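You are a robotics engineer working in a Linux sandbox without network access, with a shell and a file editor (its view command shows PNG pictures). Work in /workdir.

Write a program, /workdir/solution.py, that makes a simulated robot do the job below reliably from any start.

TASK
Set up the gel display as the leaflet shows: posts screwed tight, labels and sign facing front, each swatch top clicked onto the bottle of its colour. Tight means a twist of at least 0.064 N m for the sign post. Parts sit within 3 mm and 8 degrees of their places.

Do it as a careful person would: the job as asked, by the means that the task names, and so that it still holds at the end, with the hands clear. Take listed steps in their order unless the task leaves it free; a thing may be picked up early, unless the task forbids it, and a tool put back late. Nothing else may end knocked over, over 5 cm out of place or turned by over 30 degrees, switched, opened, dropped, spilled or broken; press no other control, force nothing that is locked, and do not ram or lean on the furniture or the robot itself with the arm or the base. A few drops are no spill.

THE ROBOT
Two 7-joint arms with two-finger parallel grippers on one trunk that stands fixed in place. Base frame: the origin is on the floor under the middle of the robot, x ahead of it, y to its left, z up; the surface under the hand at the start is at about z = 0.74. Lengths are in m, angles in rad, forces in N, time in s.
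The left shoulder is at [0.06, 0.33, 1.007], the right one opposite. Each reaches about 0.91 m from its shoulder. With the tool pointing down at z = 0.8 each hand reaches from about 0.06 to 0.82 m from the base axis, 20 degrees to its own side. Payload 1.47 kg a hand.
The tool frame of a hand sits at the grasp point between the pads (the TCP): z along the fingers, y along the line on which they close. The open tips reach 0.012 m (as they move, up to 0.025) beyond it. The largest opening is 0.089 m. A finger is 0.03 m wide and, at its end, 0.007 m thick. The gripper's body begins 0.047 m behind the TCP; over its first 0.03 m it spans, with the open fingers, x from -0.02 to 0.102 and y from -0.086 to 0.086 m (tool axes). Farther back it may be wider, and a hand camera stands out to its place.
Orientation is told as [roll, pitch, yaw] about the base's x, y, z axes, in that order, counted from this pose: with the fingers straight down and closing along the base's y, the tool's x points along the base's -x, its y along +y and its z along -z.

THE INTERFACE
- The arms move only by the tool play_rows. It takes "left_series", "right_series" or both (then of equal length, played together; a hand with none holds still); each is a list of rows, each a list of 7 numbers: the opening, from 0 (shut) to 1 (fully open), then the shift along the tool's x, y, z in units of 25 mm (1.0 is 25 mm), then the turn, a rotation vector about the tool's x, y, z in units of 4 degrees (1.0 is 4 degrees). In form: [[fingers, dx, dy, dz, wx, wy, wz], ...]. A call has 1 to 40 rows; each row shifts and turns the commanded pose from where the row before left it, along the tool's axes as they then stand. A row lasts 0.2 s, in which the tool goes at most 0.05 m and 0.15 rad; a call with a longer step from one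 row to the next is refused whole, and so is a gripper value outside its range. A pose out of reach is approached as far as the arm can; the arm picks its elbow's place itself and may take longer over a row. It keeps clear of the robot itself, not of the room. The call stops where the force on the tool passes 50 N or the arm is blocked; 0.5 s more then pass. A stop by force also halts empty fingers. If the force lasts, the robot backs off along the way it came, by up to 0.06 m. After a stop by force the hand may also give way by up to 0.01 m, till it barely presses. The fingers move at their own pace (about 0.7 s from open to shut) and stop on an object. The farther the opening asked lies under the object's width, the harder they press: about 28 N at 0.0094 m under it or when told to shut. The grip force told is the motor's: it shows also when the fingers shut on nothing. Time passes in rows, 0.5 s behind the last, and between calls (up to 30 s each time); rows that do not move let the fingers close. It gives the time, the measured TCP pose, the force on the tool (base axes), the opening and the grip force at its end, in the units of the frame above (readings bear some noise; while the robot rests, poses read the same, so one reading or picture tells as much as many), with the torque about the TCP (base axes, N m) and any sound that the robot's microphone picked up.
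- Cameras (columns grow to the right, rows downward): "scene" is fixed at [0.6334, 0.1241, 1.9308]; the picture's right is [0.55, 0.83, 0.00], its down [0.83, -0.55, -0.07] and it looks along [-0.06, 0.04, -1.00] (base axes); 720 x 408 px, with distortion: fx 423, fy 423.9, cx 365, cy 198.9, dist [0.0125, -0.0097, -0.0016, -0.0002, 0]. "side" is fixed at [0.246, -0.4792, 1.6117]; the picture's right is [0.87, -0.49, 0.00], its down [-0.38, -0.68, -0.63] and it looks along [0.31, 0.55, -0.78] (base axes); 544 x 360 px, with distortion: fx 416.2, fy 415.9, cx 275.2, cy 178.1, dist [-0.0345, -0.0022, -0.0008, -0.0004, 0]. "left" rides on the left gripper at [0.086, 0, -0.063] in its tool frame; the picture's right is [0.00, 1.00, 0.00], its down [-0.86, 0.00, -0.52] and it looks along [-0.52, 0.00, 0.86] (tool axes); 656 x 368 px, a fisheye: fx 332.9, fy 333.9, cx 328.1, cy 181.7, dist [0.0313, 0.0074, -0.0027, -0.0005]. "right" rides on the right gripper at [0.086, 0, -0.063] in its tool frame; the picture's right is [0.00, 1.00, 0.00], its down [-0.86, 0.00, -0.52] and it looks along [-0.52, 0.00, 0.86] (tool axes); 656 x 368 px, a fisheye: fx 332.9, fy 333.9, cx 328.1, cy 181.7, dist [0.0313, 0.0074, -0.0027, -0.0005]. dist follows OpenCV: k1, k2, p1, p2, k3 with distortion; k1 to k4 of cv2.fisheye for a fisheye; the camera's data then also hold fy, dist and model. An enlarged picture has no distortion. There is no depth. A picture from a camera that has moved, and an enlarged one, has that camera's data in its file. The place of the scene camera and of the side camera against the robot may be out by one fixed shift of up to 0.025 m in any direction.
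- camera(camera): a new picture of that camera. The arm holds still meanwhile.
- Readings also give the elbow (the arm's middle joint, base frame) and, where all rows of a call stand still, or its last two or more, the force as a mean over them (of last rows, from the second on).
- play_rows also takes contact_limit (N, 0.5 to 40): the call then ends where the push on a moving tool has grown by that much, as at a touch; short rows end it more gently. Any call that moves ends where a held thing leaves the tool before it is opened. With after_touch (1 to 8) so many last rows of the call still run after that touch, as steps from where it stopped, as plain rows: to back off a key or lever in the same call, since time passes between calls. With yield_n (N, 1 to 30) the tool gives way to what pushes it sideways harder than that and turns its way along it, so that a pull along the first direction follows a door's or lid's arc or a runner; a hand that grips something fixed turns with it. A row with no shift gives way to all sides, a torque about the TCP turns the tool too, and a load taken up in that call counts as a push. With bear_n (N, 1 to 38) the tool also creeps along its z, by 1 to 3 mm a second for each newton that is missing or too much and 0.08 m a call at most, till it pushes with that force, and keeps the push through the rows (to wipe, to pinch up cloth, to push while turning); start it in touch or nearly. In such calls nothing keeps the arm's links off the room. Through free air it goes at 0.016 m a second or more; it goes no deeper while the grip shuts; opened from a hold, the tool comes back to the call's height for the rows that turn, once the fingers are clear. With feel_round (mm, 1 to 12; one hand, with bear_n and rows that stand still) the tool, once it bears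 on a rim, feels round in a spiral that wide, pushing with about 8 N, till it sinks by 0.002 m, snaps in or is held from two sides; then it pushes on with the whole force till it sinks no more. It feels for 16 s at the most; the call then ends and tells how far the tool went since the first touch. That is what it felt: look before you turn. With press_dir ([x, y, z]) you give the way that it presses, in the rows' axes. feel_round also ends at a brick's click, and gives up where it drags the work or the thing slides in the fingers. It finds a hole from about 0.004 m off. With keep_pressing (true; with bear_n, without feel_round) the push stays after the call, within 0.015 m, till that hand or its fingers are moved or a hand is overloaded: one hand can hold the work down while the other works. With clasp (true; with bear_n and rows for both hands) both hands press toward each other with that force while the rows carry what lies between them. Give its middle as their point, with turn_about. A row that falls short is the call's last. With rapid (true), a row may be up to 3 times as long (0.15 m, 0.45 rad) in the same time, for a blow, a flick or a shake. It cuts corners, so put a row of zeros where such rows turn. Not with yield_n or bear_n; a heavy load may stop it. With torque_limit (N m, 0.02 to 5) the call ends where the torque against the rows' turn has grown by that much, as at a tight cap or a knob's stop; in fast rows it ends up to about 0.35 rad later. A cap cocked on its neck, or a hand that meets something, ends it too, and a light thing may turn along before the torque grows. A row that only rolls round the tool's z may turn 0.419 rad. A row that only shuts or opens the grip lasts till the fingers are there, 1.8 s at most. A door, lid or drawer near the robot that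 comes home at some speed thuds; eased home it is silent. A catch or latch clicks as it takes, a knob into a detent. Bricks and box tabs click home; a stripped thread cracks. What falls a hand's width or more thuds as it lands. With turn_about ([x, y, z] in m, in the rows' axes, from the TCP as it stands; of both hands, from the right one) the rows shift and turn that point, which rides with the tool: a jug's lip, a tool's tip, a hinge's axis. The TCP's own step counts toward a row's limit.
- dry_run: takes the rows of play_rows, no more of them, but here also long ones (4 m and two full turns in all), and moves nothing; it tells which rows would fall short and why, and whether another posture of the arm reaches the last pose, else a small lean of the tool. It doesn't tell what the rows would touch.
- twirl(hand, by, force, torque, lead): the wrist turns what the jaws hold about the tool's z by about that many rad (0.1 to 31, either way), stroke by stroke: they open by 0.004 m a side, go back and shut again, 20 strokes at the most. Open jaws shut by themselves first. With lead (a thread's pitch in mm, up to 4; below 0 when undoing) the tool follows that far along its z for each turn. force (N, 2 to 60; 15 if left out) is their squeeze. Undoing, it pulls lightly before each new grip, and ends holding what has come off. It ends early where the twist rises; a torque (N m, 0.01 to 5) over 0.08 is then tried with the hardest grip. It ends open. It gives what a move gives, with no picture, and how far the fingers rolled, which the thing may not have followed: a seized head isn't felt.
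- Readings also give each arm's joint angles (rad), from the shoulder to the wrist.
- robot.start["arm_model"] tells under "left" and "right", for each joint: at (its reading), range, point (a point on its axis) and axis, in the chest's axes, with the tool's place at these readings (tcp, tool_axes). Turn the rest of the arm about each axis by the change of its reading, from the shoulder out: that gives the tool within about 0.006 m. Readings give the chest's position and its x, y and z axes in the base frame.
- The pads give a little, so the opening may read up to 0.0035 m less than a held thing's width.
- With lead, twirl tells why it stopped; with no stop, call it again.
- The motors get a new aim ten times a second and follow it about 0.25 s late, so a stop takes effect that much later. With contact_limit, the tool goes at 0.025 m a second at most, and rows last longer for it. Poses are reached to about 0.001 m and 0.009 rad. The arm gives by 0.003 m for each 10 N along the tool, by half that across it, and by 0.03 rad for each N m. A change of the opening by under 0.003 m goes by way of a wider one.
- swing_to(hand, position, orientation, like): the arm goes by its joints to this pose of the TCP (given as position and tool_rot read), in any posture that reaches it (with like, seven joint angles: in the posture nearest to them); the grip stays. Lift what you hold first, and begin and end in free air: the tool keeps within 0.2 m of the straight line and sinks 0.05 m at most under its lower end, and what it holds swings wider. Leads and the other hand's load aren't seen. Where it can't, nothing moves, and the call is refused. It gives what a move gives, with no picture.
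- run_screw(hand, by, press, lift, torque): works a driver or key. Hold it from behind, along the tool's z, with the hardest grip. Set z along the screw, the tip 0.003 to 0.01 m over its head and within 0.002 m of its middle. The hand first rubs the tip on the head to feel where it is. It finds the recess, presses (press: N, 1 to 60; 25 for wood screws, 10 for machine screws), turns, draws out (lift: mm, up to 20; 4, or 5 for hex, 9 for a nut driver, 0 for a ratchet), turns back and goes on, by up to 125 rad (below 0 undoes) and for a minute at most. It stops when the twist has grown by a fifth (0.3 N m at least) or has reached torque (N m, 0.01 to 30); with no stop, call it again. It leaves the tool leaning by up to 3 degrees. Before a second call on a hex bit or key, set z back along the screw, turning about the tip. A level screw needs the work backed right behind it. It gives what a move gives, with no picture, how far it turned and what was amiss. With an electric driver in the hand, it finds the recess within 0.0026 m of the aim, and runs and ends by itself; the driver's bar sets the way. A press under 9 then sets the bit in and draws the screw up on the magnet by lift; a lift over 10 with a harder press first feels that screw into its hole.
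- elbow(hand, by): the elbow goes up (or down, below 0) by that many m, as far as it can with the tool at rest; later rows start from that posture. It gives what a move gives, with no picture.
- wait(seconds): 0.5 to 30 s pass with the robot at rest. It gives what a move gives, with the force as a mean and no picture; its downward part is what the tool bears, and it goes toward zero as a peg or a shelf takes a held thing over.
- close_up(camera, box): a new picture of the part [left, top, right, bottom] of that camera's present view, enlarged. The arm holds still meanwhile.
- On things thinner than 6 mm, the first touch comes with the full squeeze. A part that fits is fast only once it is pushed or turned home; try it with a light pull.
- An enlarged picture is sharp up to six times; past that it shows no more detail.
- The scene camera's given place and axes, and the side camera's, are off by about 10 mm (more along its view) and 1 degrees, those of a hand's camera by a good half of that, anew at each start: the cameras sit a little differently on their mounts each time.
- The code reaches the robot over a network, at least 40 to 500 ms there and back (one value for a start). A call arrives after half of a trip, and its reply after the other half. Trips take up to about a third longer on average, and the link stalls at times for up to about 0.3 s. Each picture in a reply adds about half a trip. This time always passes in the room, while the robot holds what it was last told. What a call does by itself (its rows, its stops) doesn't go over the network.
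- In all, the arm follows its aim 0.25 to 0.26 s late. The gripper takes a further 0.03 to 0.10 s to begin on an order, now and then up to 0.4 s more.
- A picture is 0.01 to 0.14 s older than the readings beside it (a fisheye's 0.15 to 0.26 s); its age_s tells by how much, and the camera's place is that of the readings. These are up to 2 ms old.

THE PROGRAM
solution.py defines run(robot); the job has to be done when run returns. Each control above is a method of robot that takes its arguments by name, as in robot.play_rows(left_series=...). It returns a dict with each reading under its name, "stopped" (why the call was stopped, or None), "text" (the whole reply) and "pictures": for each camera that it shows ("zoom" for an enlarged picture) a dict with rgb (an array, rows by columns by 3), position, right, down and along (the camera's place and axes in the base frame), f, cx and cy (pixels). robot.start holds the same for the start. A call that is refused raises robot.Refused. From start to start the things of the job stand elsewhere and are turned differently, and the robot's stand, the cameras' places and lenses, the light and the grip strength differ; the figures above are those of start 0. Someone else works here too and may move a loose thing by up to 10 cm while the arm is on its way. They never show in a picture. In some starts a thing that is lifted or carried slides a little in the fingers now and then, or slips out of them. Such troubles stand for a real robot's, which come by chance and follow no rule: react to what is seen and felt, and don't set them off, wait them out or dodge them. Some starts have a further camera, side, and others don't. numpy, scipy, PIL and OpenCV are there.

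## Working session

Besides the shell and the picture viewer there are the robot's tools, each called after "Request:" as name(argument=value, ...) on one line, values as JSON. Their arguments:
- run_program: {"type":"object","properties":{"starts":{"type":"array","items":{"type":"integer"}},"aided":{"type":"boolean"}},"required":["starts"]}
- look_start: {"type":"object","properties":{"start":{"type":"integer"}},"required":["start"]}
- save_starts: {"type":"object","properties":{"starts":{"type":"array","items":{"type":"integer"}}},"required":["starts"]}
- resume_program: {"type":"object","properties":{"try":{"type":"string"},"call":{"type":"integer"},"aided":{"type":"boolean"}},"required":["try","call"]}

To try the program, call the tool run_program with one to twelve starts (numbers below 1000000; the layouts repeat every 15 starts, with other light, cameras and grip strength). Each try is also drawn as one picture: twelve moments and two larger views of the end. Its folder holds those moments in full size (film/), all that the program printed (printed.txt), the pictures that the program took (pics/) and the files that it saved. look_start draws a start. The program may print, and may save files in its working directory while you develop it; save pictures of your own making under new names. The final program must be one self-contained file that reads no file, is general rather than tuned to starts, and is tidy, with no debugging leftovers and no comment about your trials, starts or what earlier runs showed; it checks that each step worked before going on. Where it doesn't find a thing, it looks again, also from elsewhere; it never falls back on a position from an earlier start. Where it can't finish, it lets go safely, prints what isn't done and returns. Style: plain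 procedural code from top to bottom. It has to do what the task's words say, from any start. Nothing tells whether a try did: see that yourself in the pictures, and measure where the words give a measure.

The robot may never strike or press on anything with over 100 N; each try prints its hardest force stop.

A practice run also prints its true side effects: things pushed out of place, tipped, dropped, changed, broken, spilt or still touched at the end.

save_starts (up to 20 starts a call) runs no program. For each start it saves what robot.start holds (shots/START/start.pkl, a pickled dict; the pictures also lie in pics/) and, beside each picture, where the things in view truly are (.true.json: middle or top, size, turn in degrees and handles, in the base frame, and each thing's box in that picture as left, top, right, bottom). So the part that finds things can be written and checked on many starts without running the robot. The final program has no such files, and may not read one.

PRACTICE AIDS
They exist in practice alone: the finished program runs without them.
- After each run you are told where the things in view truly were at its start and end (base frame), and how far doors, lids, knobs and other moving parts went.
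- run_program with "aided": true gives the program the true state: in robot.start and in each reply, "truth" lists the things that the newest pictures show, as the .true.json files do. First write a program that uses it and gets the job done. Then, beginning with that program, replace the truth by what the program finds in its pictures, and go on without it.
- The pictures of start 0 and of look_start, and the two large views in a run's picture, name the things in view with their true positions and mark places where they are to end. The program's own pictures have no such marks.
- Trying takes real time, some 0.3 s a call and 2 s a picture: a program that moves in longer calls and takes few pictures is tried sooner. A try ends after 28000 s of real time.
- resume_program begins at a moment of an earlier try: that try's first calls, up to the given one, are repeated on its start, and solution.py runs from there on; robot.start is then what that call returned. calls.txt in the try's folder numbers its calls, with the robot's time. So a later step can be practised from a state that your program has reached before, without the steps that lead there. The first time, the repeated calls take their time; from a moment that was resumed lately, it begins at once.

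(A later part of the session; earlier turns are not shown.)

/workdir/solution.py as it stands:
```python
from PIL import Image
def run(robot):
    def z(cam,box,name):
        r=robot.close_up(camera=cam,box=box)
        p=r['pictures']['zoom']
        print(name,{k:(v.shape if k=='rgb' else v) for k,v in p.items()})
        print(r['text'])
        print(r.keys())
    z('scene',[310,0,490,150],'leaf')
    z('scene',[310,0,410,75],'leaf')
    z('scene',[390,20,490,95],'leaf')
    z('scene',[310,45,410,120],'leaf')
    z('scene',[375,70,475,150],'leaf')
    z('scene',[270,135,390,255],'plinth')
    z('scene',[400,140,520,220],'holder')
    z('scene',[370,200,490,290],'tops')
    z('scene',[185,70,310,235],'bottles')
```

Request:
run_program(starts=[1], aided=true)

```text
start 1: the program ran to its end; ended at 5 s after 9 calls; force stops 0; side effects: none; picture: runs/003_start1/film.png
truly, at the start (base frame, m): display plinth middle [0.68, 0.199, 0.757], turned 178.0 degrees; display sign middle [0.868, -0.134, 0.777], turned -82.0 degrees; display riser middle [0.844, 0.455, 0.761], turned -107.0 degrees; red gel bottle middle [0.74, 0.48, 0.776], turned -75.0 degrees; orange gel bottle middle [0.667, 0.383, 0.776], turned -98.0 degrees; yellow gel bottle middle [0.732, 0.328, 0.776], turned -91.0 degrees; green gel bottle middle [0.649, 0.559, 0.776], turned -87.0 degrees; teal gel bottle middle [0.558, 0.322, 0.776], turned -82.0 degrees; blue gel bottle middle [0.742, 0.386, 0.776], turned -12.0 degrees; purple gel bottle middle [0.567, 0.399, 0.776], turned 44.0 degrees; pink gel bottle middle [0.699, 0.582, 0.776], turned -100.0 degrees; sign post middle [0.806, -0.097, 0.829], turned -82.0 degrees; sign post middle [0.819, -0.186, 0.829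], turned -82.0 degrees; red swatch top middle [0.597, -0.083, 0.758], turned -96.0 degrees; orange swatch top middle [0.59, -0.201, 0.758], turned 157.0 degrees; yellow swatch top middle [0.703, -0.016, 0.758], turned -112.0 degrees
truly, at the end (base frame, m): display plinth middle [0.68, 0.199, 0.757], turned 178.0 degrees; display sign middle [0.868, -0.134, 0.777], turned -82.0 degrees; display riser middle [0.844, 0.455, 0.761], turned -107.0 degrees; red gel bottle middle [0.74, 0.48, 0.776], turned -75.0 degrees; orange gel bottle middle [0.667, 0.383, 0.776], turned -98.0 degrees; yellow gel bottle middle [0.732, 0.328, 0.776], turned -91.0 degrees; green gel bottle middle [0.649, 0.559, 0.776], turned -87.0 degrees; teal gel bottle middle [0.558, 0.322, 0.776], turned -82.0 degrees; blue gel bottle middle [0.742, 0.386, 0.776], turned -12.0 degrees; purple gel bottle middle [0.567, 0.399, 0.776], turned 44.0 degrees; pink gel bottle middle [0.699, 0.582, 0.776], turned -100.0 degrees; sign post middle [0.806, -0.097, 0.829], turned -82.0 degrees; sign post middle [0.819, -0.186, 0.829], turned -82.0 degrees; red swatch top middle [0.597, -0.083, 0.758], turned -96.0 degrees; orange swatch top middle [0.59, -0.201, 0.758], turned 157.0 degrees; yellow swatch top middle [0.703, -0.016, 0.758], turned -112.0 degrees
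s own', 'truth', 'pictures'])
leaf {'position': array([ 0.4763, -0.0128,  1.8384]), 'right': array([ 0.3602, -0.9329,  0.    ]), 'down': array([-0.909 , -0.351 , -0.2248]), 'along': array([ 0.2097,  0.081 , -0.9744]), 'f': 2162.0, 'cx': 387.5, 'cy': 845.4, 'age_s': 0.1, 'rgb': (411, 720, 3)}
5.53 times; it has an f, cx and cy of its own
dict_keys(['stopped', 'text', '5.53 times; it has an f, cx and cy of its own', 'truth', 'pictures'])
leaf {'position': array([ 0.4763, -0.0128,  1.8384]), 'right': array([ 0.3602, -0.9329,  0.    ]), 'down': array([-0.909 , -0.351 , -0.2248]), 'along': array([ 0.2097,  0.081 , -0.9744]), 'f': 2023.6, 'cx': 50.0, 'cy': 663.1, 'age_s': 0.11, 'rgb': (411, 720, 3)}
5.17 times; it has an f, cx and cy of its own
dict_keys(['stopped', 'text', '5.17 times; it has an f, cx and cy of its own', 'truth', 'pictures'])
plinth {'position': array([ 0.4763, -0.0128,  1.8384]), 'right': array([ 0.3602, -0.9329,  0.    ]), 'down': array([-0.909 , -0.351 , -0.2248]), 'along': array([ 0.2097,  0.081 , -0.9744]), 'f': 1344.9, 'cx': 480.0, 'cy': 218.9, 'age_s': 0.1, 'rgb': (411, 720, 3)}
3.44 times; it has an f, cx and cy of its own
dict_keys(['stopped', 'text', '3.44 times; it has an f, cx and cy of its own', 'truth', 'pictures'])
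holder {'position': array([ 0.4763, -0.0128,  1.8384]), 'right': array([ 0.3602, -0.9329,  0.    ]), 'down': array([-0.909 , -0.351 , -0.2248]), 'along': array([ 0.2097,  0.081 , -0.9744]), 'f': 2017.4, 'cx': -129.2, 'cy': 302.5, 'age_s': 0.094, 'rgb': (411, 720, 3)}
5.16 times; it has an f, cx and cy of its own
dict_keys(['stopped', 'text', '5.16 times; it has an f, cx and cy of its own', 'truth', 'pictures'])
tops {'position': array([ 0.4763, -0.0128,  1.8384]), 'right': array([ 0.3602, -0.9329,  0.    ]), 'down': array([-0.909 , -0.351 , -0.2248]), 'along': array([ 0.2097,  0.081 , -0.9744]), 'f': 1790.8, 'cx': 62.7, 'cy': -5.0, 'age_s': 0.117, 'rgb': (411, 720, 3)}
4.58 times; it has an f, cx and cy of its own
dict_keys(['stopped', 'text', '4.58 times; it has an f, cx and cy of its own', 'truth', 'pictures'])
bottles {'position': array([ 0.4763, -0.0128,  1.8384]), 'right': array([ 0.3602, -0.9329,  0.    ]), 'down': array([-0.909 , -0.351 , -0.2248]), 'along': array([ 0.2097,  0.081 , -0.9744]), 'f': 980.4, 'cx': 653.5, 'cy': 321.0, 'age_s': 0.12, 'rgb': (411, 720, 3)}
2.51 times; it has an f, cx and cy of its own
dict_keys(['stopped', 'text', '2.51 times; it has an f, cx and cy of its own', 'truth', 'pictures'])
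```

```bash
cd /workdir; ls -R runs/003_start1; cat runs/003_start1/calls.txt; head -c 1500 runs/003_start1/printed.txt
```

```text
runs/003_start1:
calls.txt
film
film.png
pics
printed.txt
solution.py

runs/003_start1/film:
00_0s.png
01_0s.png
02_0s.png
03_5s.png
04_5s.png
05_5s.png
06_5s.png
07_5s.png
08_5s.png
09_5s.png
10_5s.png
11_5s.png

runs/003_start1/pics:
000_left.json
000_left.png
000_right.json
000_right.png
000_scene.json
000_scene.png
000_side.json
000_side.png
001_zoom.json
001_zoom.png
002_zoom.json
002_zoom.png
003_zoom.json
003_zoom.png
004_zoom.json
004_zoom.png
005_zoom.json
005_zoom.png
006_zoom.json
006_zoom.png
007_zoom.json
007_zoom.png
008_zoom.json
008_zoom.png
009_zoom.json
009_zoom.png
1 0.2 s close_up
2 0.8 s close_up
3 1.4 s close_up
4 2.0 s close_up
5 2.6 s close_up
6 3.2 s close_up
7 3.8 s close_up
8 4.4 s close_up
9 5.0 s close_up
leaf {'position': array([ 0.4763, -0.0128,  1.8384]), 'right': array([ 0.3602, -0.9329,  0.    ]), 'down': array([-0.909 , -0.351 , -0.2248]), 'along': array([ 0.2097,  0.081 , -0.9744]), 'f': 1081.6, 'cx': 263.3, 'cy': 545.7, 'age_s': 0.117, 'rgb': (411, 720, 3)}
2.76 times; it has an f, cx and cy of its own
dict_keys(['stopped', 'text', '2.76 times; it has an f, cx and cy of its own', 'truth', 'pictures'])
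leaf {'position': array([ 0.4763, -0.0128,  1.8384]), 'right': array([ 0.3602, -0.9329,  0.    ]), 'down': array([-0.909 , -0.351 , -0.2248]), 'along': array([ 0.2097,  0.081 , -0.9744]), 'f': 2169.2, 'cx': 387.5, 'cy': 1094.4, 'age_s': 0.097, 'rgb': (411, 720, 3)}
5.54 times; it has an f, cx and cy of its own
dict_keys(['stopped', 'text', '5.54 times; it has an f, cx and cy of its own', 'truth', 'pictures'])
leaf {'position': array([ 0.4763, -0.0128,  1.8384]), 'right': array([ 0.3602, -0.9329,  0.    ]), 'down': array([-0.909 , -0.351 , -0.2248]), 'along': array([ 0.2097,  0.081 , -0.9744]), 'f': 2162.0, 'cx': -53.5, 'cy': 981.9, 'age_s': 0.1, 'rgb': (411, 720, 3)}
5.53 times; it has an f, cx and cy of its own
dict_keys(['stopped', 'text', '5.53 times; it has an f, cx and cy of its own', 'truth', 'pictures'])
leaf {'position': array([ 0.4763, -0.0128,  1.8384]), 'right': array([ 0.3602, -0.9329,  0.    ]), 'down': array([-0.909 , -0.351 , -0.2248]), 'along': array([ 0.2097,  0.081 , -0.9744]), 'f': 2162.0, 'cx': 387.5, 'cy': 845.4, 'age_s': 0.1, 'rgb': (411, 720, 3)}
5.
```

View /workdir/runs/003_start1/film.png

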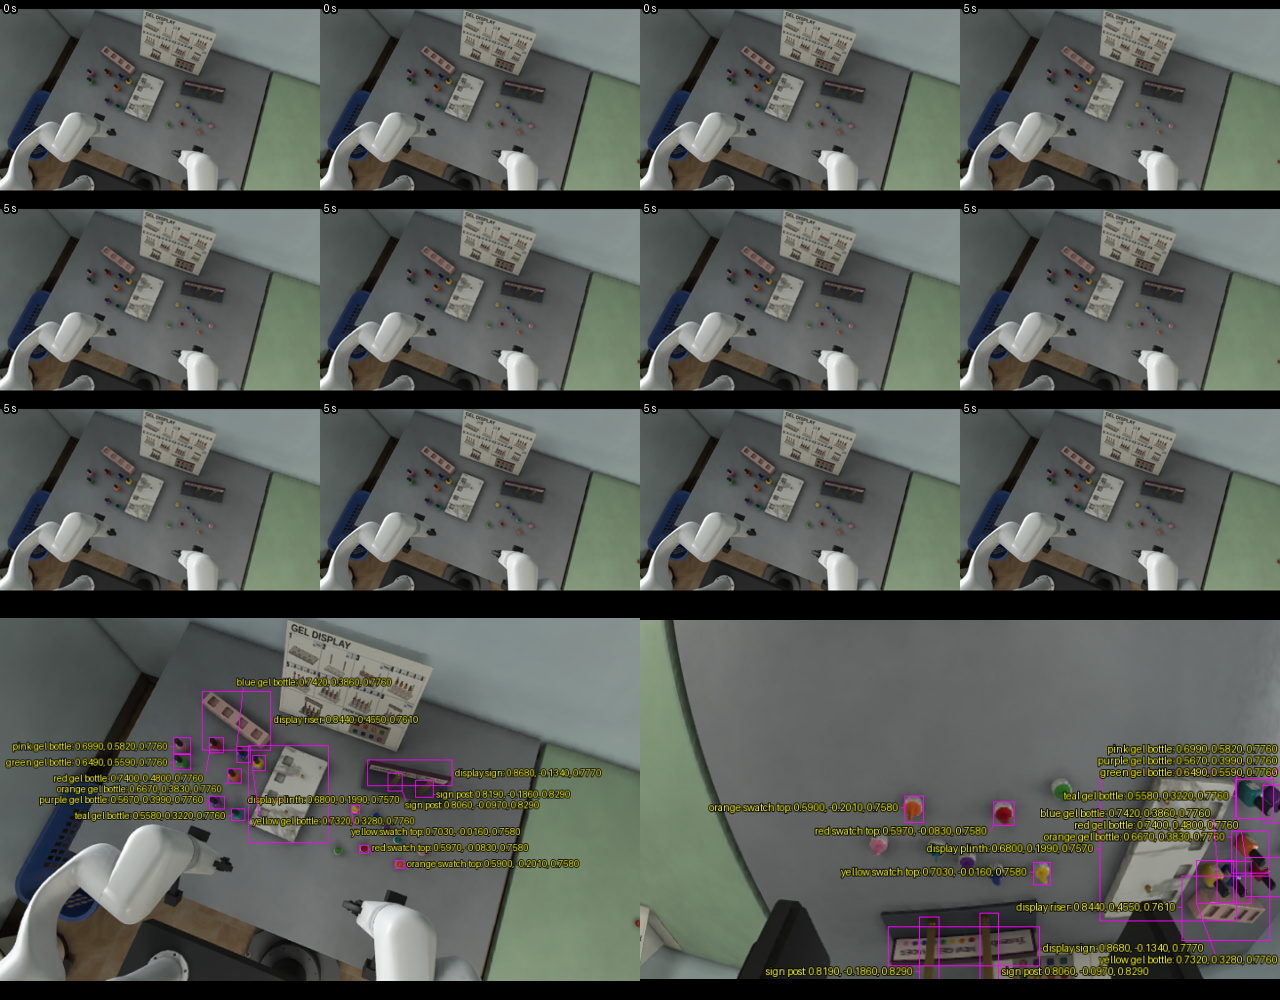

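```bash
cd /workdir; cat > mont.py <<'E'
import sys
from PIL import Image
def mont(files,out,cols=2,scale=1.0):
    ims=[Image.open(f).convert('RGB') for f in files]
    ims=[i.resize((int(i.width*scale),int(i.height*scale)),Image.LANCZOS) if scale!=1 else i for i in ims]
    w=max(i.width for i in ims);h=max(i.height for i in ims)
    rows=(len(ims)+cols-1)//cols
    W=Image.new('RGB',(w*cols,h*rows))
    for j,im in enumerate(ims): W.paste(im,((j%cols)*w,(j//cols)*h))
    W.save(out)
if __name__=='__main__':
    mont(sys.argv[4:],sys.argv[1],int(sys.argv[2]),float(sys.argv[3]))
E
python3 mont.py pics/m.png 2 1.3 runs/003_start1/pics/00[2-5]_zoom.png; python3 mont.py pics/m2.png 2 1.3 runs/003_start1/pics/00[6-9]_zoom.png
```

```text
(no output)
```

View /workdir/pics/m.png

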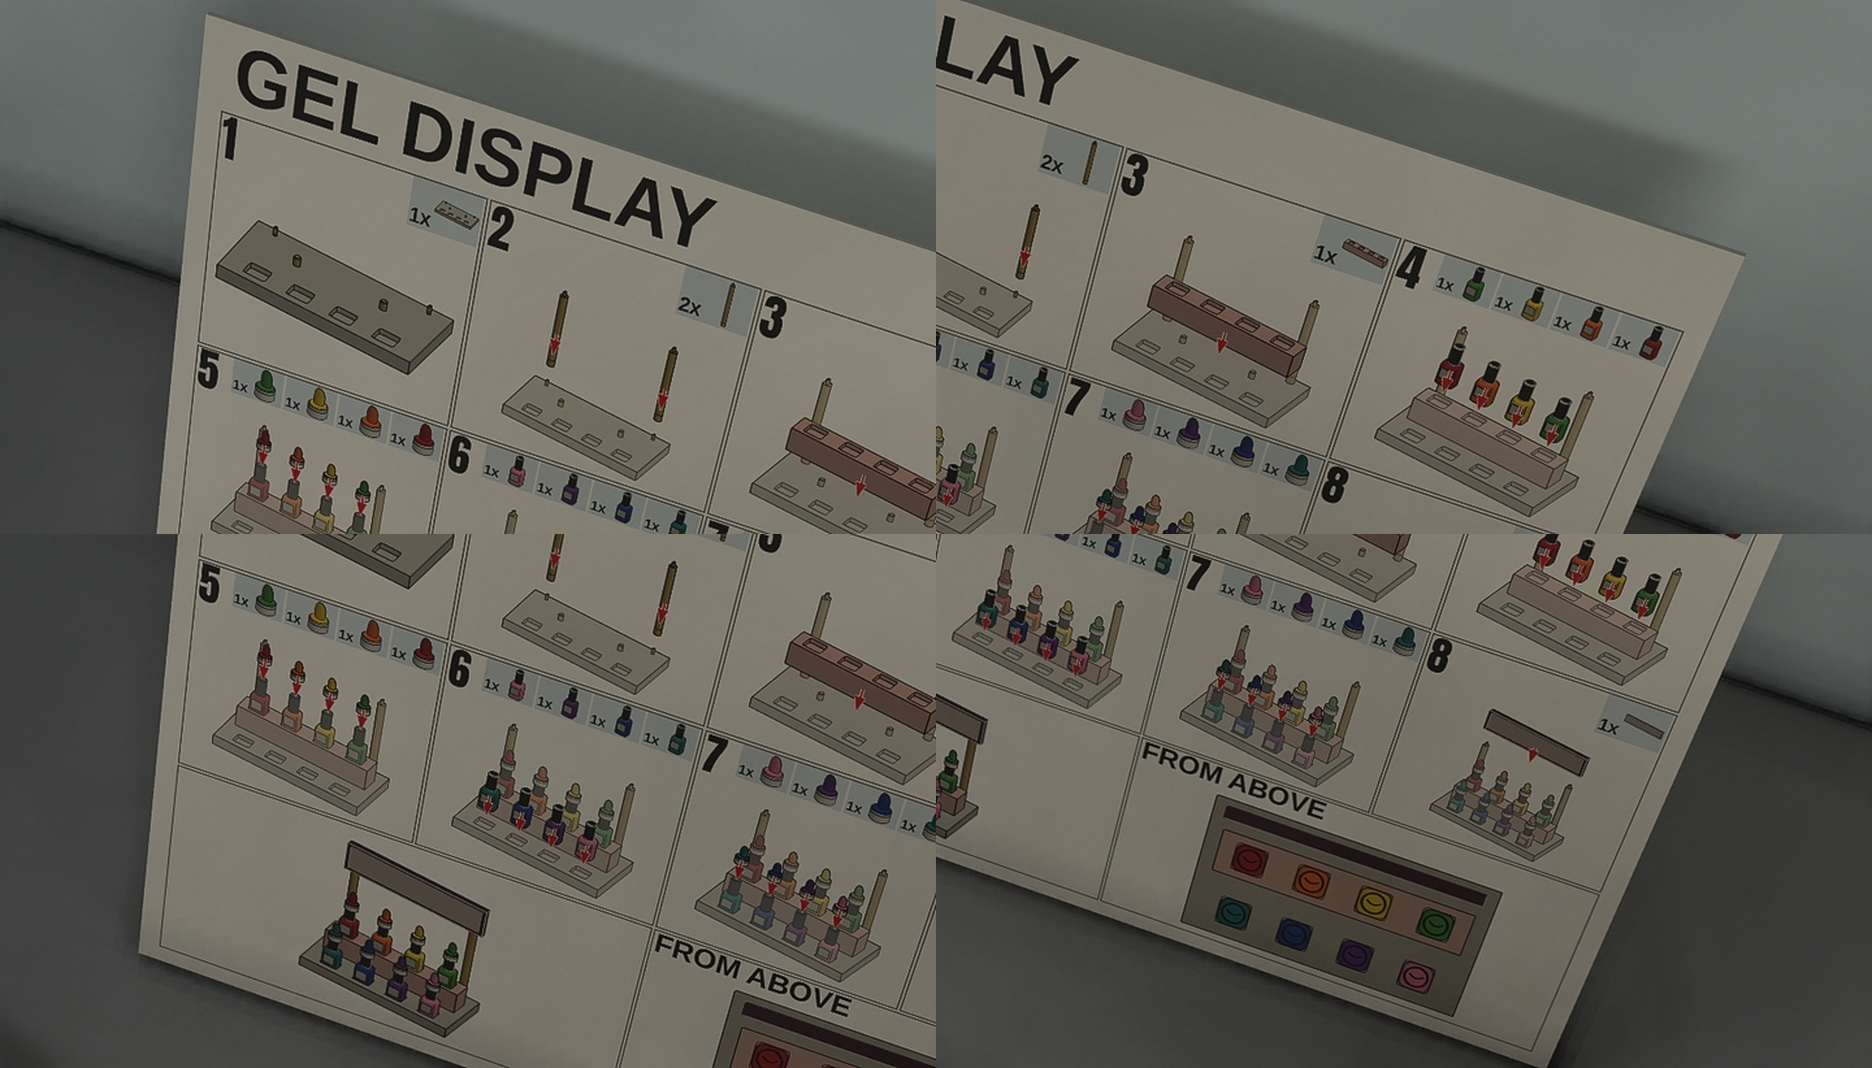

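View /workdir/pics/m2.png

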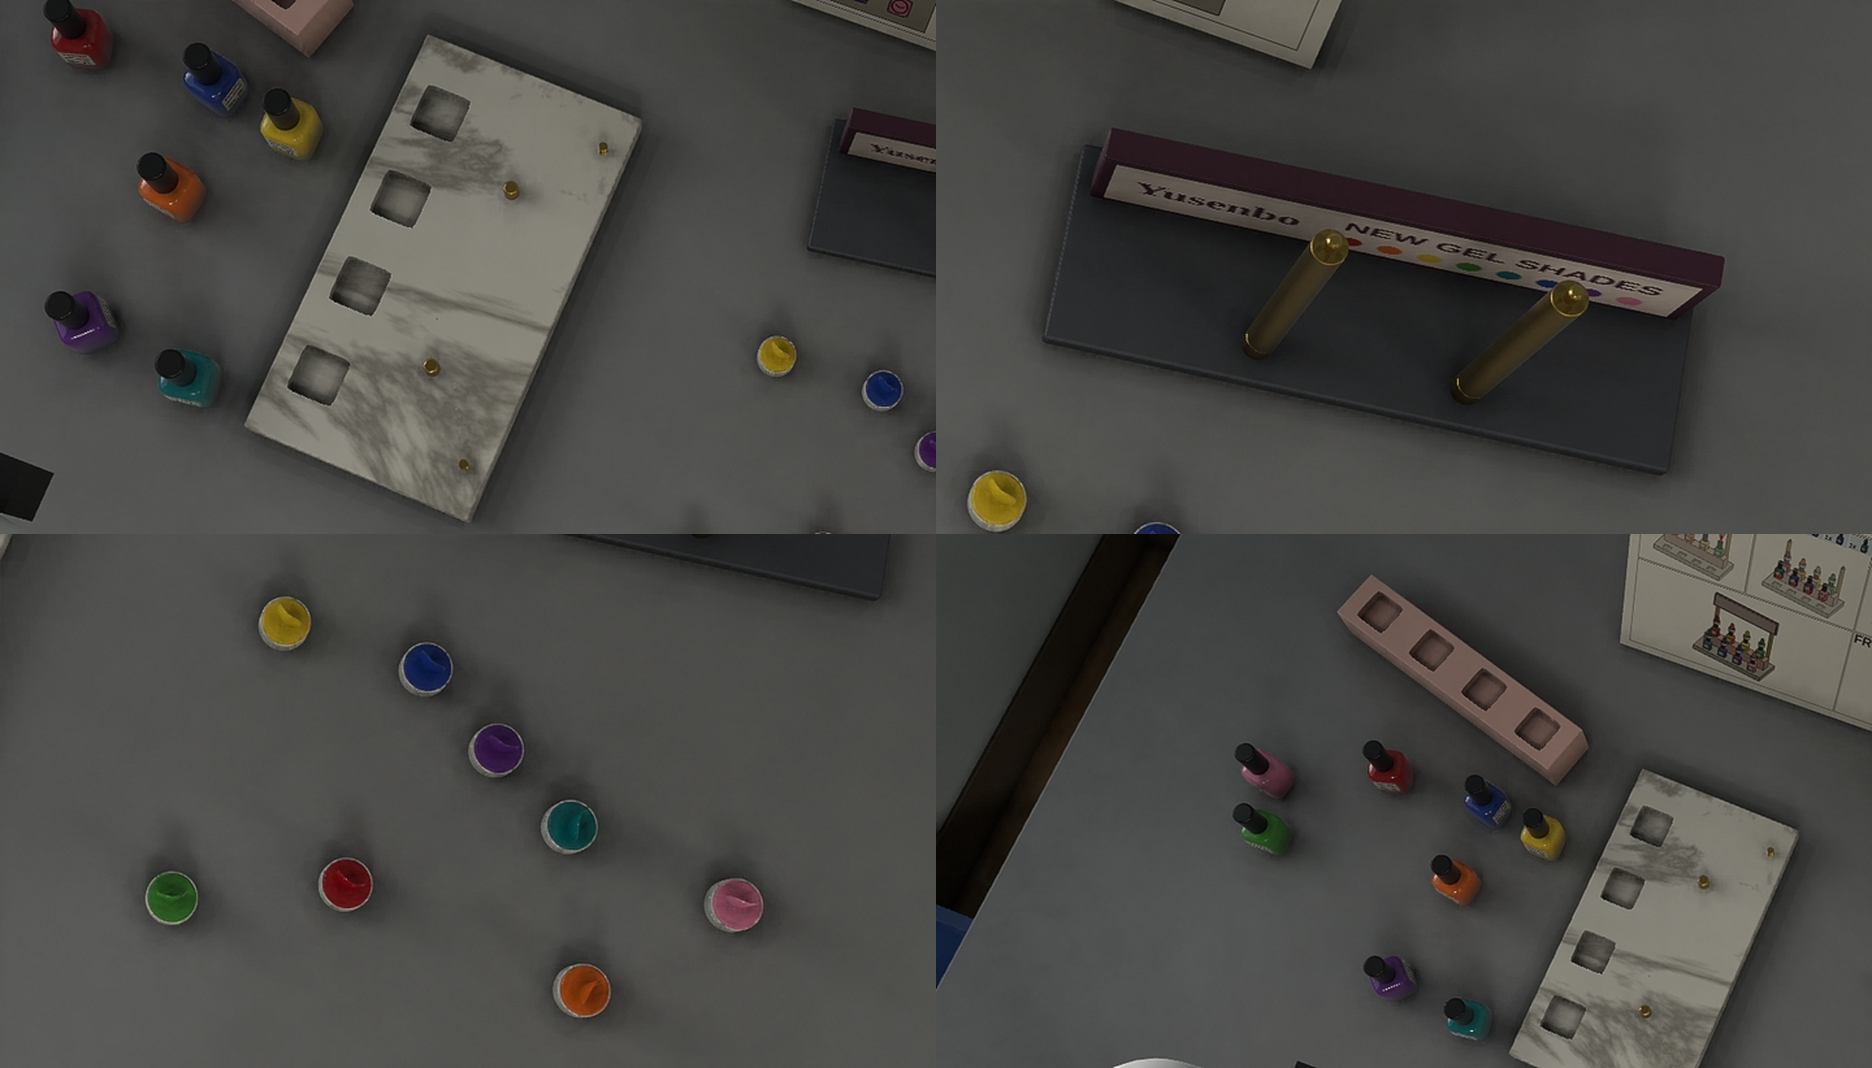

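```bash
cd /workdir
cat > base.py <<'E'
import numpy as np, cv2, pickle
from scipy.spatial.transform import Rotation as Rot
np.set_printoptions(precision=4, suppress=True, linewidth=160)
DOWN = np.diag([-1., 1., -1.])
def pose(p, R):
    T = np.eye(4); T[:3, :3] = R; T[:3, 3] = p; return T
def rv(v): return Rot.from_rotvec(v).as_matrix()
def tool(p, yaw=0., tilt=0., az=0.):
    return pose(p, rv(np.array([np.sin(az), -np.cos(az), 0]) * tilt) @ rv([0, 0, yaw]) @ DOWN)
S = {}
def note(r):
    for h in ('left', 'right'):
        if h + '_position' in r:
            S[h] = pose(r[h + '_position'], Rot.from_euler('xyz', r[h + '_tool_rot']).as_matrix() @ DOWN)
            S[h + 'q'] = r[h + '_joint angles']
    return r
def rows_to(A, B, op, step=0.04, turn=0.14, n=None):
    w = Rot.from_matrix(A[:3, :3].T @ B[:3, :3]).as_rotvec(); d = B[:3, 3] - A[:3, 3]
    n = n or max(1, int(np.ceil(max(np.linalg.norm(d) / step, np.linalg.norm(w) / turn))))
    out = []
    for i in range(n):
        R = A[:3, :3] @ rv(w * i / n)
        out.append([float(op)] + (R.T @ d / n / 0.025).tolist() + (w / n / np.radians(4)).tolist())
    return out
def go(robot, h, B, op=1., step=0.04, turn=0.14, hold=0, **kw):
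    rows = rows_to(S[h], B, op, step, turn) + [[float(op), 0, 0, 0, 0, 0, 0]] * hold
    for i in range(0, len(rows), 40):
        r = note(robot.play_rows(**{h + '_series': rows[i:i + 40]}, **kw))
        if r['stopped']: break
    print('go', h, B[:3, 3], 'err', (S[h][:3, 3] - B[:3, 3]) * 1000, Rot.from_matrix(S[h][:3, :3] @ B[:3, :3].T).as_rotvec(), 'q', S[h + 'q'], 'F', r[h + '_contact_force'], 'w', r[h + '_width'], r[h + '_grasp_force'], r['stopped'], 't', r['t'])
    return r
def swing(robot, h, B, like=None):
    kw = {} if like is None else {'like': list(map(float, like))}
    r = note(robot.swing_to(hand=h, position=B[:3, 3].tolist(), orientation=Rot.from_matrix(B[:3, :3] @ DOWN).as_euler('xyz').tolist(), **kw))
    print('swing', h, B[:3, 3], 'err', (S[h][:3, 3] - B[:3, 3]) * 1000, 'q', S[h + 'q'], r['stopped'], 't', r['t'])
    return r
E
cat > e1.py <<'E'
def run(robot):
    note(robot.start)
    print(robot.start['truth'][:2])
    r=go(robot,'left',tool([0.45,0.25,1.0],0.5))
    print(r['text']); print(r.keys(), r['pictures'].keys() if 'pictures' in r else None)
    r=go(robot,'left',tool([0.45,0.15,0.95],np.pi/2))
    r=go(robot,'left',tool([0.45,0.15,0.95],np.pi/2))
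    r=note(robot.play_rows(left_series=[[1,0,0,0,0,0,0]])); print(r['text'])
    r=robot.camera(camera='left'); print(r['text'], r.keys())
    # right camera looks at left gripper
    B=tool([0.45,-0.15,0.95],-np.pi/2,np.radians(60),np.pi/2)
    B=tool([0.45,-0.12,0.98],-np.pi/2-np.pi,np.radians(0),np.pi/2)
    r=robot.dry_run(right_series=rows_to(S['right'],tool([0.45,-0.15,0.98],-1.5),1.)); print(r['text'])
    go(robot,'right',tool([0.45,-0.20,1.0],-1.5))
    go(robot,'right',tool([0.45,-0.20,1.0],-3.0))
    go(robot,'right',tool([0.45,-0.20,1.0],-4.5))
    go(robot,'right',tool([0.45,-0.12,1.0],-np.pi/2-np.pi+np.pi*0,np.radians(0),np.pi/2))
    robot.camera(camera='scene')
    robot.camera(camera='side')
E
cat base.py e1.py > solution.py
```

```text
(no output)
```

Request:
run_program(starts=[1], aided=true)

```text
start 1: the program ran to its end; ended at 19 s after 12 calls; force stops 0; side effects: none; picture: runs/004_start1/film.png
truly, at the start (base frame, m): display plinth middle [0.68, 0.199, 0.757], turned 178.0 degrees; display sign middle [0.868, -0.134, 0.777], turned -82.0 degrees; display riser middle [0.844, 0.455, 0.761], turned -107.0 degrees; red gel bottle middle [0.74, 0.48, 0.776], turned -75.0 degrees; orange gel bottle middle [0.667, 0.383, 0.776], turned -98.0 degrees; yellow gel bottle middle [0.732, 0.328, 0.776], turned -91.0 degrees; green gel bottle middle [0.649, 0.559, 0.776], turned -87.0 degrees; teal gel bottle middle [0.558, 0.322, 0.776], turned -82.0 degrees; blue gel bottle middle [0.742, 0.386, 0.776], turned -12.0 degrees; purple gel bottle middle [0.567, 0.399, 0.776], turned 44.0 degrees; pink gel bottle middle [0.699, 0.582, 0.776], turned -100.0 degrees; sign post middle [0.806, -0.097, 0.829], turned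 -82.0 degrees; sign post middle [0.819, -0.186, 0.829], turned -82.0 degrees; red swatch top middle [0.597, -0.083, 0.758], turned -96.0 degrees; orange swatch top middle [0.59, -0.201, 0.758], turned 157.0 degrees; yellow swatch top middle [0.703, -0.016, 0.758], turned -112.0 degrees
truly, at the end (base frame, m): display plinth middle [0.68, 0.199, 0.757], turned 178.0 degrees; display sign middle [0.868, -0.134, 0.777], turned -82.0 degrees; display riser middle [0.844, 0.455, 0.761], turned -107.0 degrees; red gel bottle middle [0.74, 0.48, 0.776], turned -75.0 degrees; orange gel bottle middle [0.667, 0.383, 0.776], turned -98.0 degrees; yellow gel bottle middle [0.732, 0.328, 0.776], turned -91.0 degrees; green gel bottle middle [0.649, 0.559, 0.776], turned -87.0 degrees; teal gel bottle middle [0.558, 0.322, 0.776], turned -82.0 degrees; blue gel bottle middle [0.742, 0.386, 0.776], turned -12.0 degrees; purple gel bottle middle [0.567, 0.399, 0.776], turned 44.0 degrees; pink gel bottle middle [0.699, 0.582, 0.776], turned -100.0 degrees; sign post middle [0.806, -0.097, 0.829], turned -82.0 degrees; sign post middle [0.819, -0.186, 0.829], turned -82.0 degrees; red swatch top middle [0.597, -0.083, 0.758], turned -96.0 degrees; orange swatch top middle [0.59, -0.201, 0.758], turned 157.0 degrees; yellow swatch top middle [0.703, -0.016, 0.758], turned -112.0 degrees
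07]
chest axes: [[1.0, 0.0, 0.0], [0.0, 1.0, 0.0], [0.0, 0.0, 1.0]]
dict_keys(['stopped', 'text', 't', 'left_position', 'left_tool_rot', 'left_contact_force', 'left_ft_torque', 'left_width', 'left_grasp_force', 'left_joint angles', 'left_elbow', 'right_position', 'right_tool_rot', 'right_contact_force', 'right_ft_torque', 'right_width', 'right_grasp_force', 'right_joint angles', 'right_elbow', "left joints allow a turn about the tool's z of", 'chest position', 'chest axes', 'truth', 'pictures']) dict_keys([])
go left [0.45 0.15 0.95] err [ 0.8 -0.2  1.6] [-0.002   0.005  -0.0018] q [0.476, -0.108, -0.045, 2.208, -0.002, 1.047, -1.14] F [0.4, 0.2, -0.7] w 0.0887 0.2 None t 4.1
go left [0.45 0.15 0.95] err [-0.8  0.5  0.3] [-0.     -0.003  -0.0048] q [0.478, -0.119, -0.044, 2.222, -0.007, 1.035, -1.138] F [-0.2, 0.0, -0.3] w 0.0887 0.0 None t 5.1
t: 6.2
left_position: [0.4492, 0.1506, 0.9503]
left_tool_rot: [-0.003, 0.0, 1.566]
left_contact_force: [-1.0, -0.9, -0.2]
left_mean force: [-0.1, -0.03, -0.08]
left_ft_torque: [0.02, 0.0, 0.01]
left_width: 0.0887
left_grasp_force: 0.0
left_joint angles: [0.478, -0.119, -0.044, 2.222, -0.009, 1.035, -1.136]
left_elbow: [0.075, 0.3272, 1.3016]
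right_position: [0.442, -0.137, 1.0594]
right_tool_rot: [0.0, 0.0, 0.0]
right_contact_force: [-0.9, 0.2, 0.0]
right_mean force: [0.02, -0.3, 0.09]
right_ft_torque: [0.01, -0.02, 0.0]
right_width: 0.0887
right_grasp_force: 0.2
right_joint angles: [0.979, -0.197, -0.461, 1.962, -0.089, 1.356, -2.597]
right_elbow: [0.0721, -0.3543, 1.3013]
left joints allow a turn about the tool's z of: [1.92, -4.189]
chest position: [-0.0001, -0.0001, 1.007]
chest axes: [[1.0, 0.0, 0.0], [0.0, 1.0, 0.0], [0.0, 0.0, 1.0]]
taken dict_keys(['stopped', 'text', 'taken', 'truth', 'pictures'])
every row is in reach
go right [ 0.45 -0.2   1.  ] err [-0.6 -0.4 -0.3] [ 0.0021 -0.0009  0.003 ] q [0.73, -0.236, -0.375, 2.176, -0.091, 1.185, -1.246] F [-0.5, 0.7, -0.5] w 0.0887 0.1 None t 10.3
go right [ 0.45 -0.2   1.  ] err [0.5 0.8 0.4] [ 0.0001 -0.001  -0.005 ] q [0.545, -0.218, -0.204, 2.171, -0.047, 1.183, 0.227] F [-0.3, -0.5, -0.3] w 0.0887 0.0 None t 13.4
go right [ 0.45 -0.2   1.  ] err [ 0.3 -0.2  0.4] [ 0.0004 -0.002  -0.0042] q [0.436, -0.216, -0.106, 2.173, -0.026, 1.183, 1.705] F [-0.1, -1.0, -0.2] w 0.0887 0.1 None t 16.5
go right [ 0.45 -0.12  1.  ] err [-0.8  0.5  0.6] [-0.004   0.002   0.0052] q [0.483, -0.108, 0.014, 2.063, -0.002, 1.189, 2.061] F [-0.4, -0.2, 0.3] w 0.0887 0.1 None t 18.1
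```

```bash
cd /workdir; head -c 2500 runs/004_start1/printed.txt; ls runs/004_start1/pics; python3 mont.py pics/m.png 2 1.3 runs/004_start1/pics/00[1-3]*.png
```

```text
[{'name': 'display plinth', 'centre': [0.68, 0.199, 0.757], 'size': [0.28, 0.152, 0.034], 'yaw': 178.0, 'tilt': 0, 'foot_top_z': [0.74, 0.774]}, {'name': 'display sign', 'centre': [0.868, -0.134, 0.777], 'size': [0.256, 0.014, 0.055], 'yaw': -82.0, 'tilt': 0, 'foot_top_z': [0.75, 0.805]}]
go left [0.45 0.25 1.  ] err [ 0.2 -0.7 -0.4] [ 0.0046 -0.0021  0.003 ] q [0.489, -0.267, -0.255, 2.215, -0.077, 1.187, -2.368] F [-0.2, -0.6, -0.2] w 0.0887 0.0 None t 1.6
t: 1.6
left_position: [0.4502, 0.2493, 0.9996]
left_tool_rot: [0.003, -0.004, 0.503]
left_contact_force: [-0.2, -0.6, -0.2]
left_ft_torque: [0.01, -0.03, -0.03]
left_width: 0.0887
left_grasp_force: 0.0
left_joint angles: [0.489, -0.267, -0.255, 2.215, -0.077, 1.187, -2.368]
left_elbow: [0.0399, 0.3545, 1.301]
right_position: [0.4421, -0.1369, 1.0594]
right_tool_rot: [0.0, 0.0, 0.0]
right_contact_force: [-1.4, 0.2, 0.3]
right_ft_torque: [0.0, 0.01, 0.0]
right_width: 0.0887
right_grasp_force: 0.1
right_joint angles: [0.979, -0.197, -0.461, 1.962, -0.089, 1.356, -2.597]
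right_elbow: [0.0721, -0.3543, 1.3013]
left joints allow a turn about the tool's z of: [0.698, -5.585]
chest position: [-0.0001, -0.0001, 1.007]
chest axes: [[1.0, 0.0, 0.0], [0.0, 1.0, 0.0], [0.0, 0.0, 1.0]]
dict_keys(['stopped', 'text', 't', 'left_position', 'left_tool_rot', 'left_contact_force', 'left_ft_torque', 'left_width', 'left_grasp_force', 'left_joint angles', 'left_elbow', 'right_position', 'right_tool_rot', 'right_contact_force', 'right_ft_torque', 'right_width', 'right_grasp_force', 'right_joint angles', 'right_elbow', "left joints allow a turn about the tool's z of", 'chest position', 'chest axes', 'truth', 'pictures']) dict_keys([])
go left [0.45 0.15 0.95] err [ 0.8 -0.2  1.6] [-0.002   0.005  -0.0018] q [0.476, -0.108, -0.045, 2.208, -0.002, 1.047, -1.14] F [0.4, 0.2, -0.7] w 0.0887 0.2 None t 4.1
go left [0.45 0.15 0.95] err [-0.8  0.5  0.3] [-0.     -0.003  -0.0048] q [0.478, -0.119, -0.044, 2.222, -0.007, 1.035, -1.138] F [-0.2, 0.0, -0.3] w 0.0887 0.0 None t 5.1
t: 6.2
left_position: [0.4492, 0.1506, 0.9503]
left_tool_rot: [-0.003, 0.0, 1.566]
left_contact_force: [-1.0, -0.9, -0.2]
left_mean force: [-0.1, -0.03, -0.08]
left_ft_torque: [0.02, 0.0, 0.01]
left_width: 0.0887
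left_grasp_force: 0.0
left_joint angles: [0.478, -0.119, -0.044, 2.222, -0.009, 1.035, -1.136]
left_elbow: [0.075, 0.3272, 1.3016]
right_position: [0.442, -0.137, 1.0594]
right_tool_rot: [0.0, 0.0, 0.0]
right_contact_force: [-0.9, 0.2, 0.0]
right_mean 000_left.json
000_left.png
000_right.json
000_right.png
000_scene.json
000_scene.png
000_side.json
000_side.png
006_left.json
006_left.png
013_scene.json
013_scene.png
014_side.json
014_side.pngTraceback (most recent call last):
  File "/workdir/mont.py", line 12, in <module>
    mont(sys.argv[4:],sys.argv[1],int(sys.argv[2]),float(sys.argv[3]))
    ~~~~^^^^^^^^^^^^^^^^^^^^^^^^^^^^^^^^^^^^^^^^^^^^^^^^^^^^^^^^^^^^^^
  File "/workdir/mont.py", line 4, in mont
    ims=[Image.open(f).convert('RGB') for f in files]
         ~~~~~~~~~~^^^
    fp = builtins.open(filename, "rb")
FileNotFoundError: [Errno 2] No such file or directory: 'runs/004_start1/pics/00[1-3]*.png'
```

View /workdir/pics/m.png

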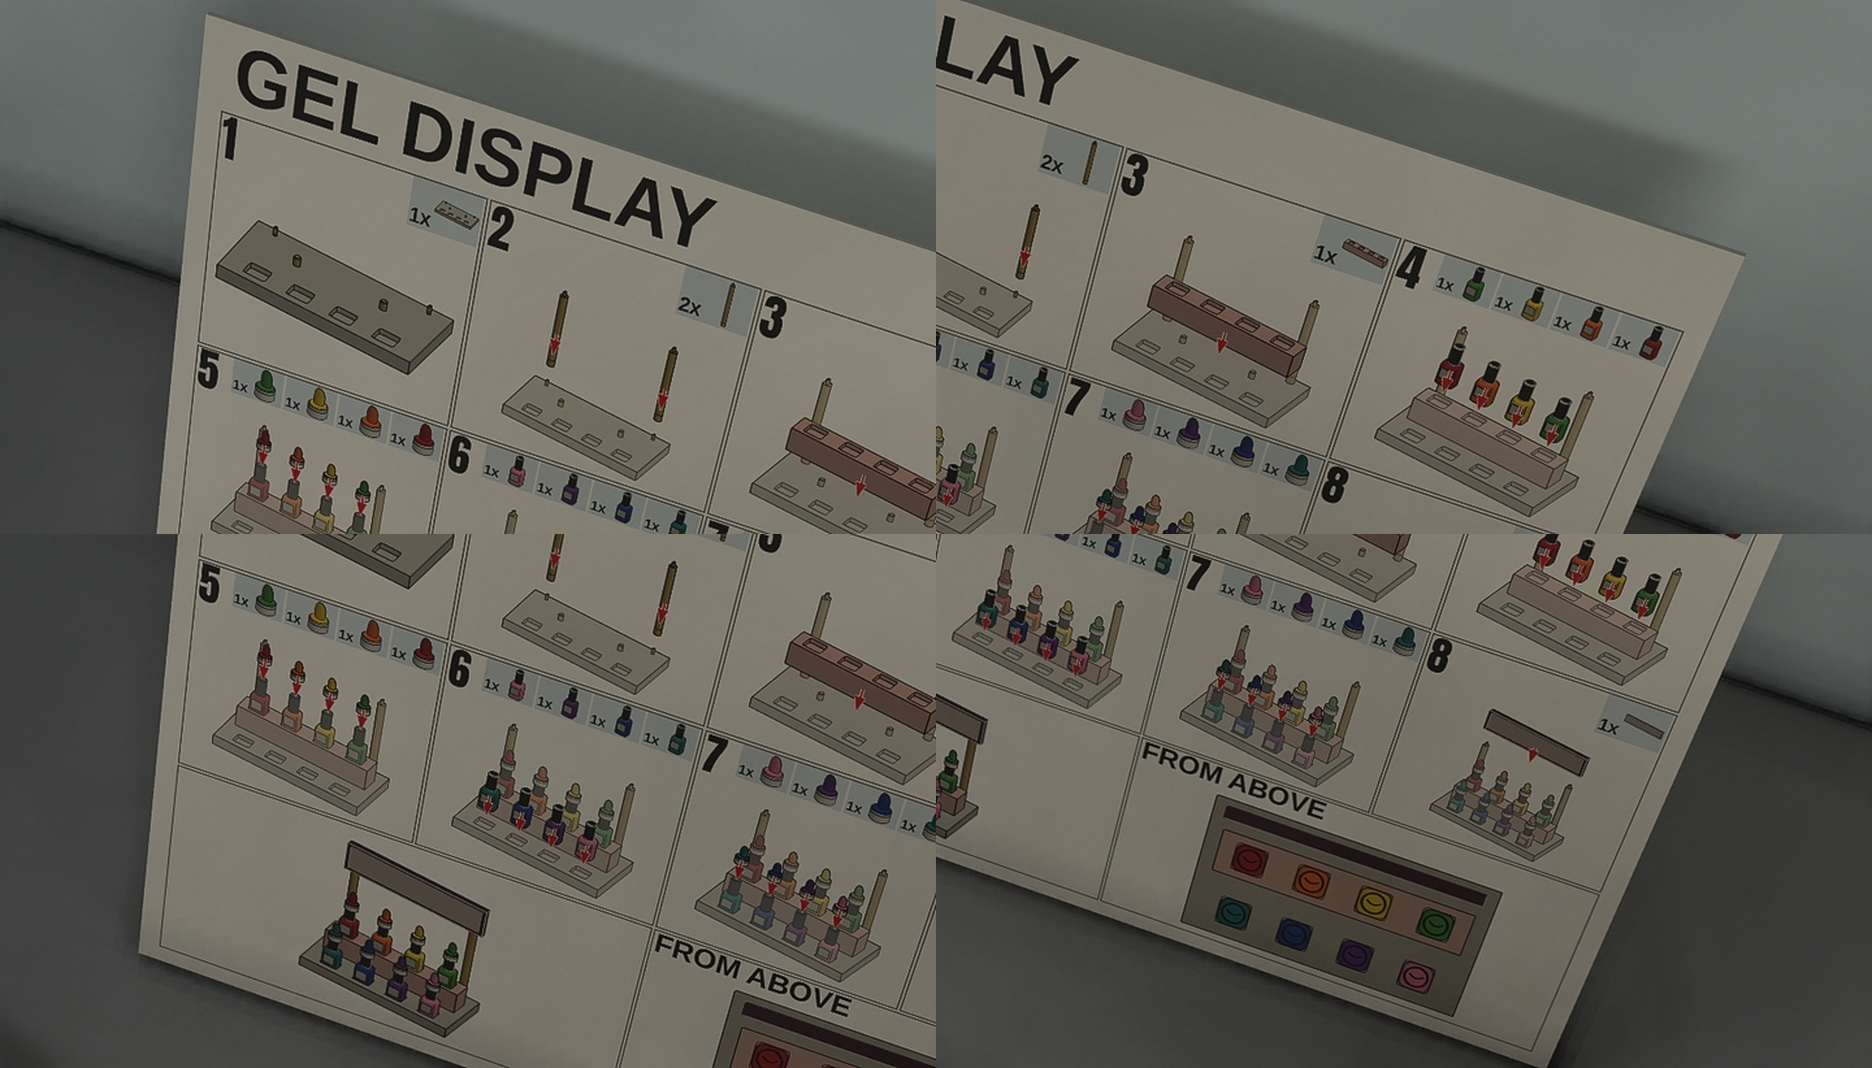

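```bash
cd /workdir; cat >> base.py <<'E'
def proj(c, P):
    P = np.atleast_2d(P) - c['position']
    X = np.c_[P @ c['right'], P @ c['down'], P @ c['along']]
    K = np.array([[c['f'], 0, c['cx']], [0, c.get('fy', c['f']), c['cy']], [0, 0, 1.]])
    if c.get('model') == 'fisheye':
        return cv2.fisheye.projectPoints(X[:, None], np.zeros(3), np.zeros(3), K, np.array(c['dist'], float))[0][:, 0]
    return cv2.projectPoints(X, np.zeros(3), np.zeros(3), K, np.array(c.get('dist', np.zeros(5)), float))[0][:, 0]
def zoom_at(robot, name, c, P, half):
    u, v = proj(c, P)[0]; H, W = c['rgb'].shape[:2]; hy = half * H / W
    u = np.clip(u, half, W - half); v = np.clip(v, hy, H - hy)
    return robot.close_up(camera=name, box=[int(u - half), int(v - hy), int(u + half), int(v + hy)])['pictures']['zoom']
def zoom_hand(robot, h, P, half):
    T = S[h]; c = dict(robot.start['pictures'][h])
    c['position'] = (T @ [0.086, 0, -0.063, 1])[:3]; c['right'] = T[:3, 1]
    c['down'] = T[:3, :3] @ [-0.8566, 0, -0.516]; c['along'] = T[:3, :3] @ [-0.516, 0, 0.8566]
    return zoom_at(robot, h, c, P, half)
E
cat > e2.py <<'E'
def run(robot):
    note(robot.start)
    sc=robot.start['pictures']['scene']
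    go(robot,'right',tool([0.40,-0.45,1.05],-0.5))
    go(robot,'left',tool([0.5,0.2,1.05],1.6))
    go(robot,'left',tool([0.5,0.2,1.05],3.14))
    A=tool([0.62,0.0,1.10],np.pi,np.pi/2,0)
    go(robot,'left',A)
    for op in (1,0.5,0.25,0):
        go(robot,'left',A,op,hold=6)
        zoom_at(robot,'scene',sc,(A@[0,0,-0.09,1])[:3],150)
        print(S['left'].tolist())
    B=A@pose([0,0,0],rv([0,0,np.pi/2]))
    go(robot,'left',B,0)
    zoom_at(robot,'scene',sc,(A@[0,0,-0.09,1])[:3],150)
    print(S['left'].tolist())
    go(robot,'left',B,1,hold=5)
    zoom_at(robot,'scene',sc,(A@[0,0,-0.09,1])[:3],150)
    print(S['left'].tolist())
    go(robot,'left',tool([0.55,0.15,1.0],np.pi))
    for i in range(5):
        go(robot,'left',tool([0.55,0.15,1.0],np.pi),hold=2)
    for i in range(8):
        p=S['left'][:3,3].copy()
        r=note(robot.play_rows(left_series=[[1,0.02 if i<4 else 0,0,0 if i<4 else 0.2,0,0,0]]))
        print((S['left'][:3,3]-p)*1000,r['left_tool_rot'])
E
cat base.py e2.py > solution.py
```

```text
(no output)
```

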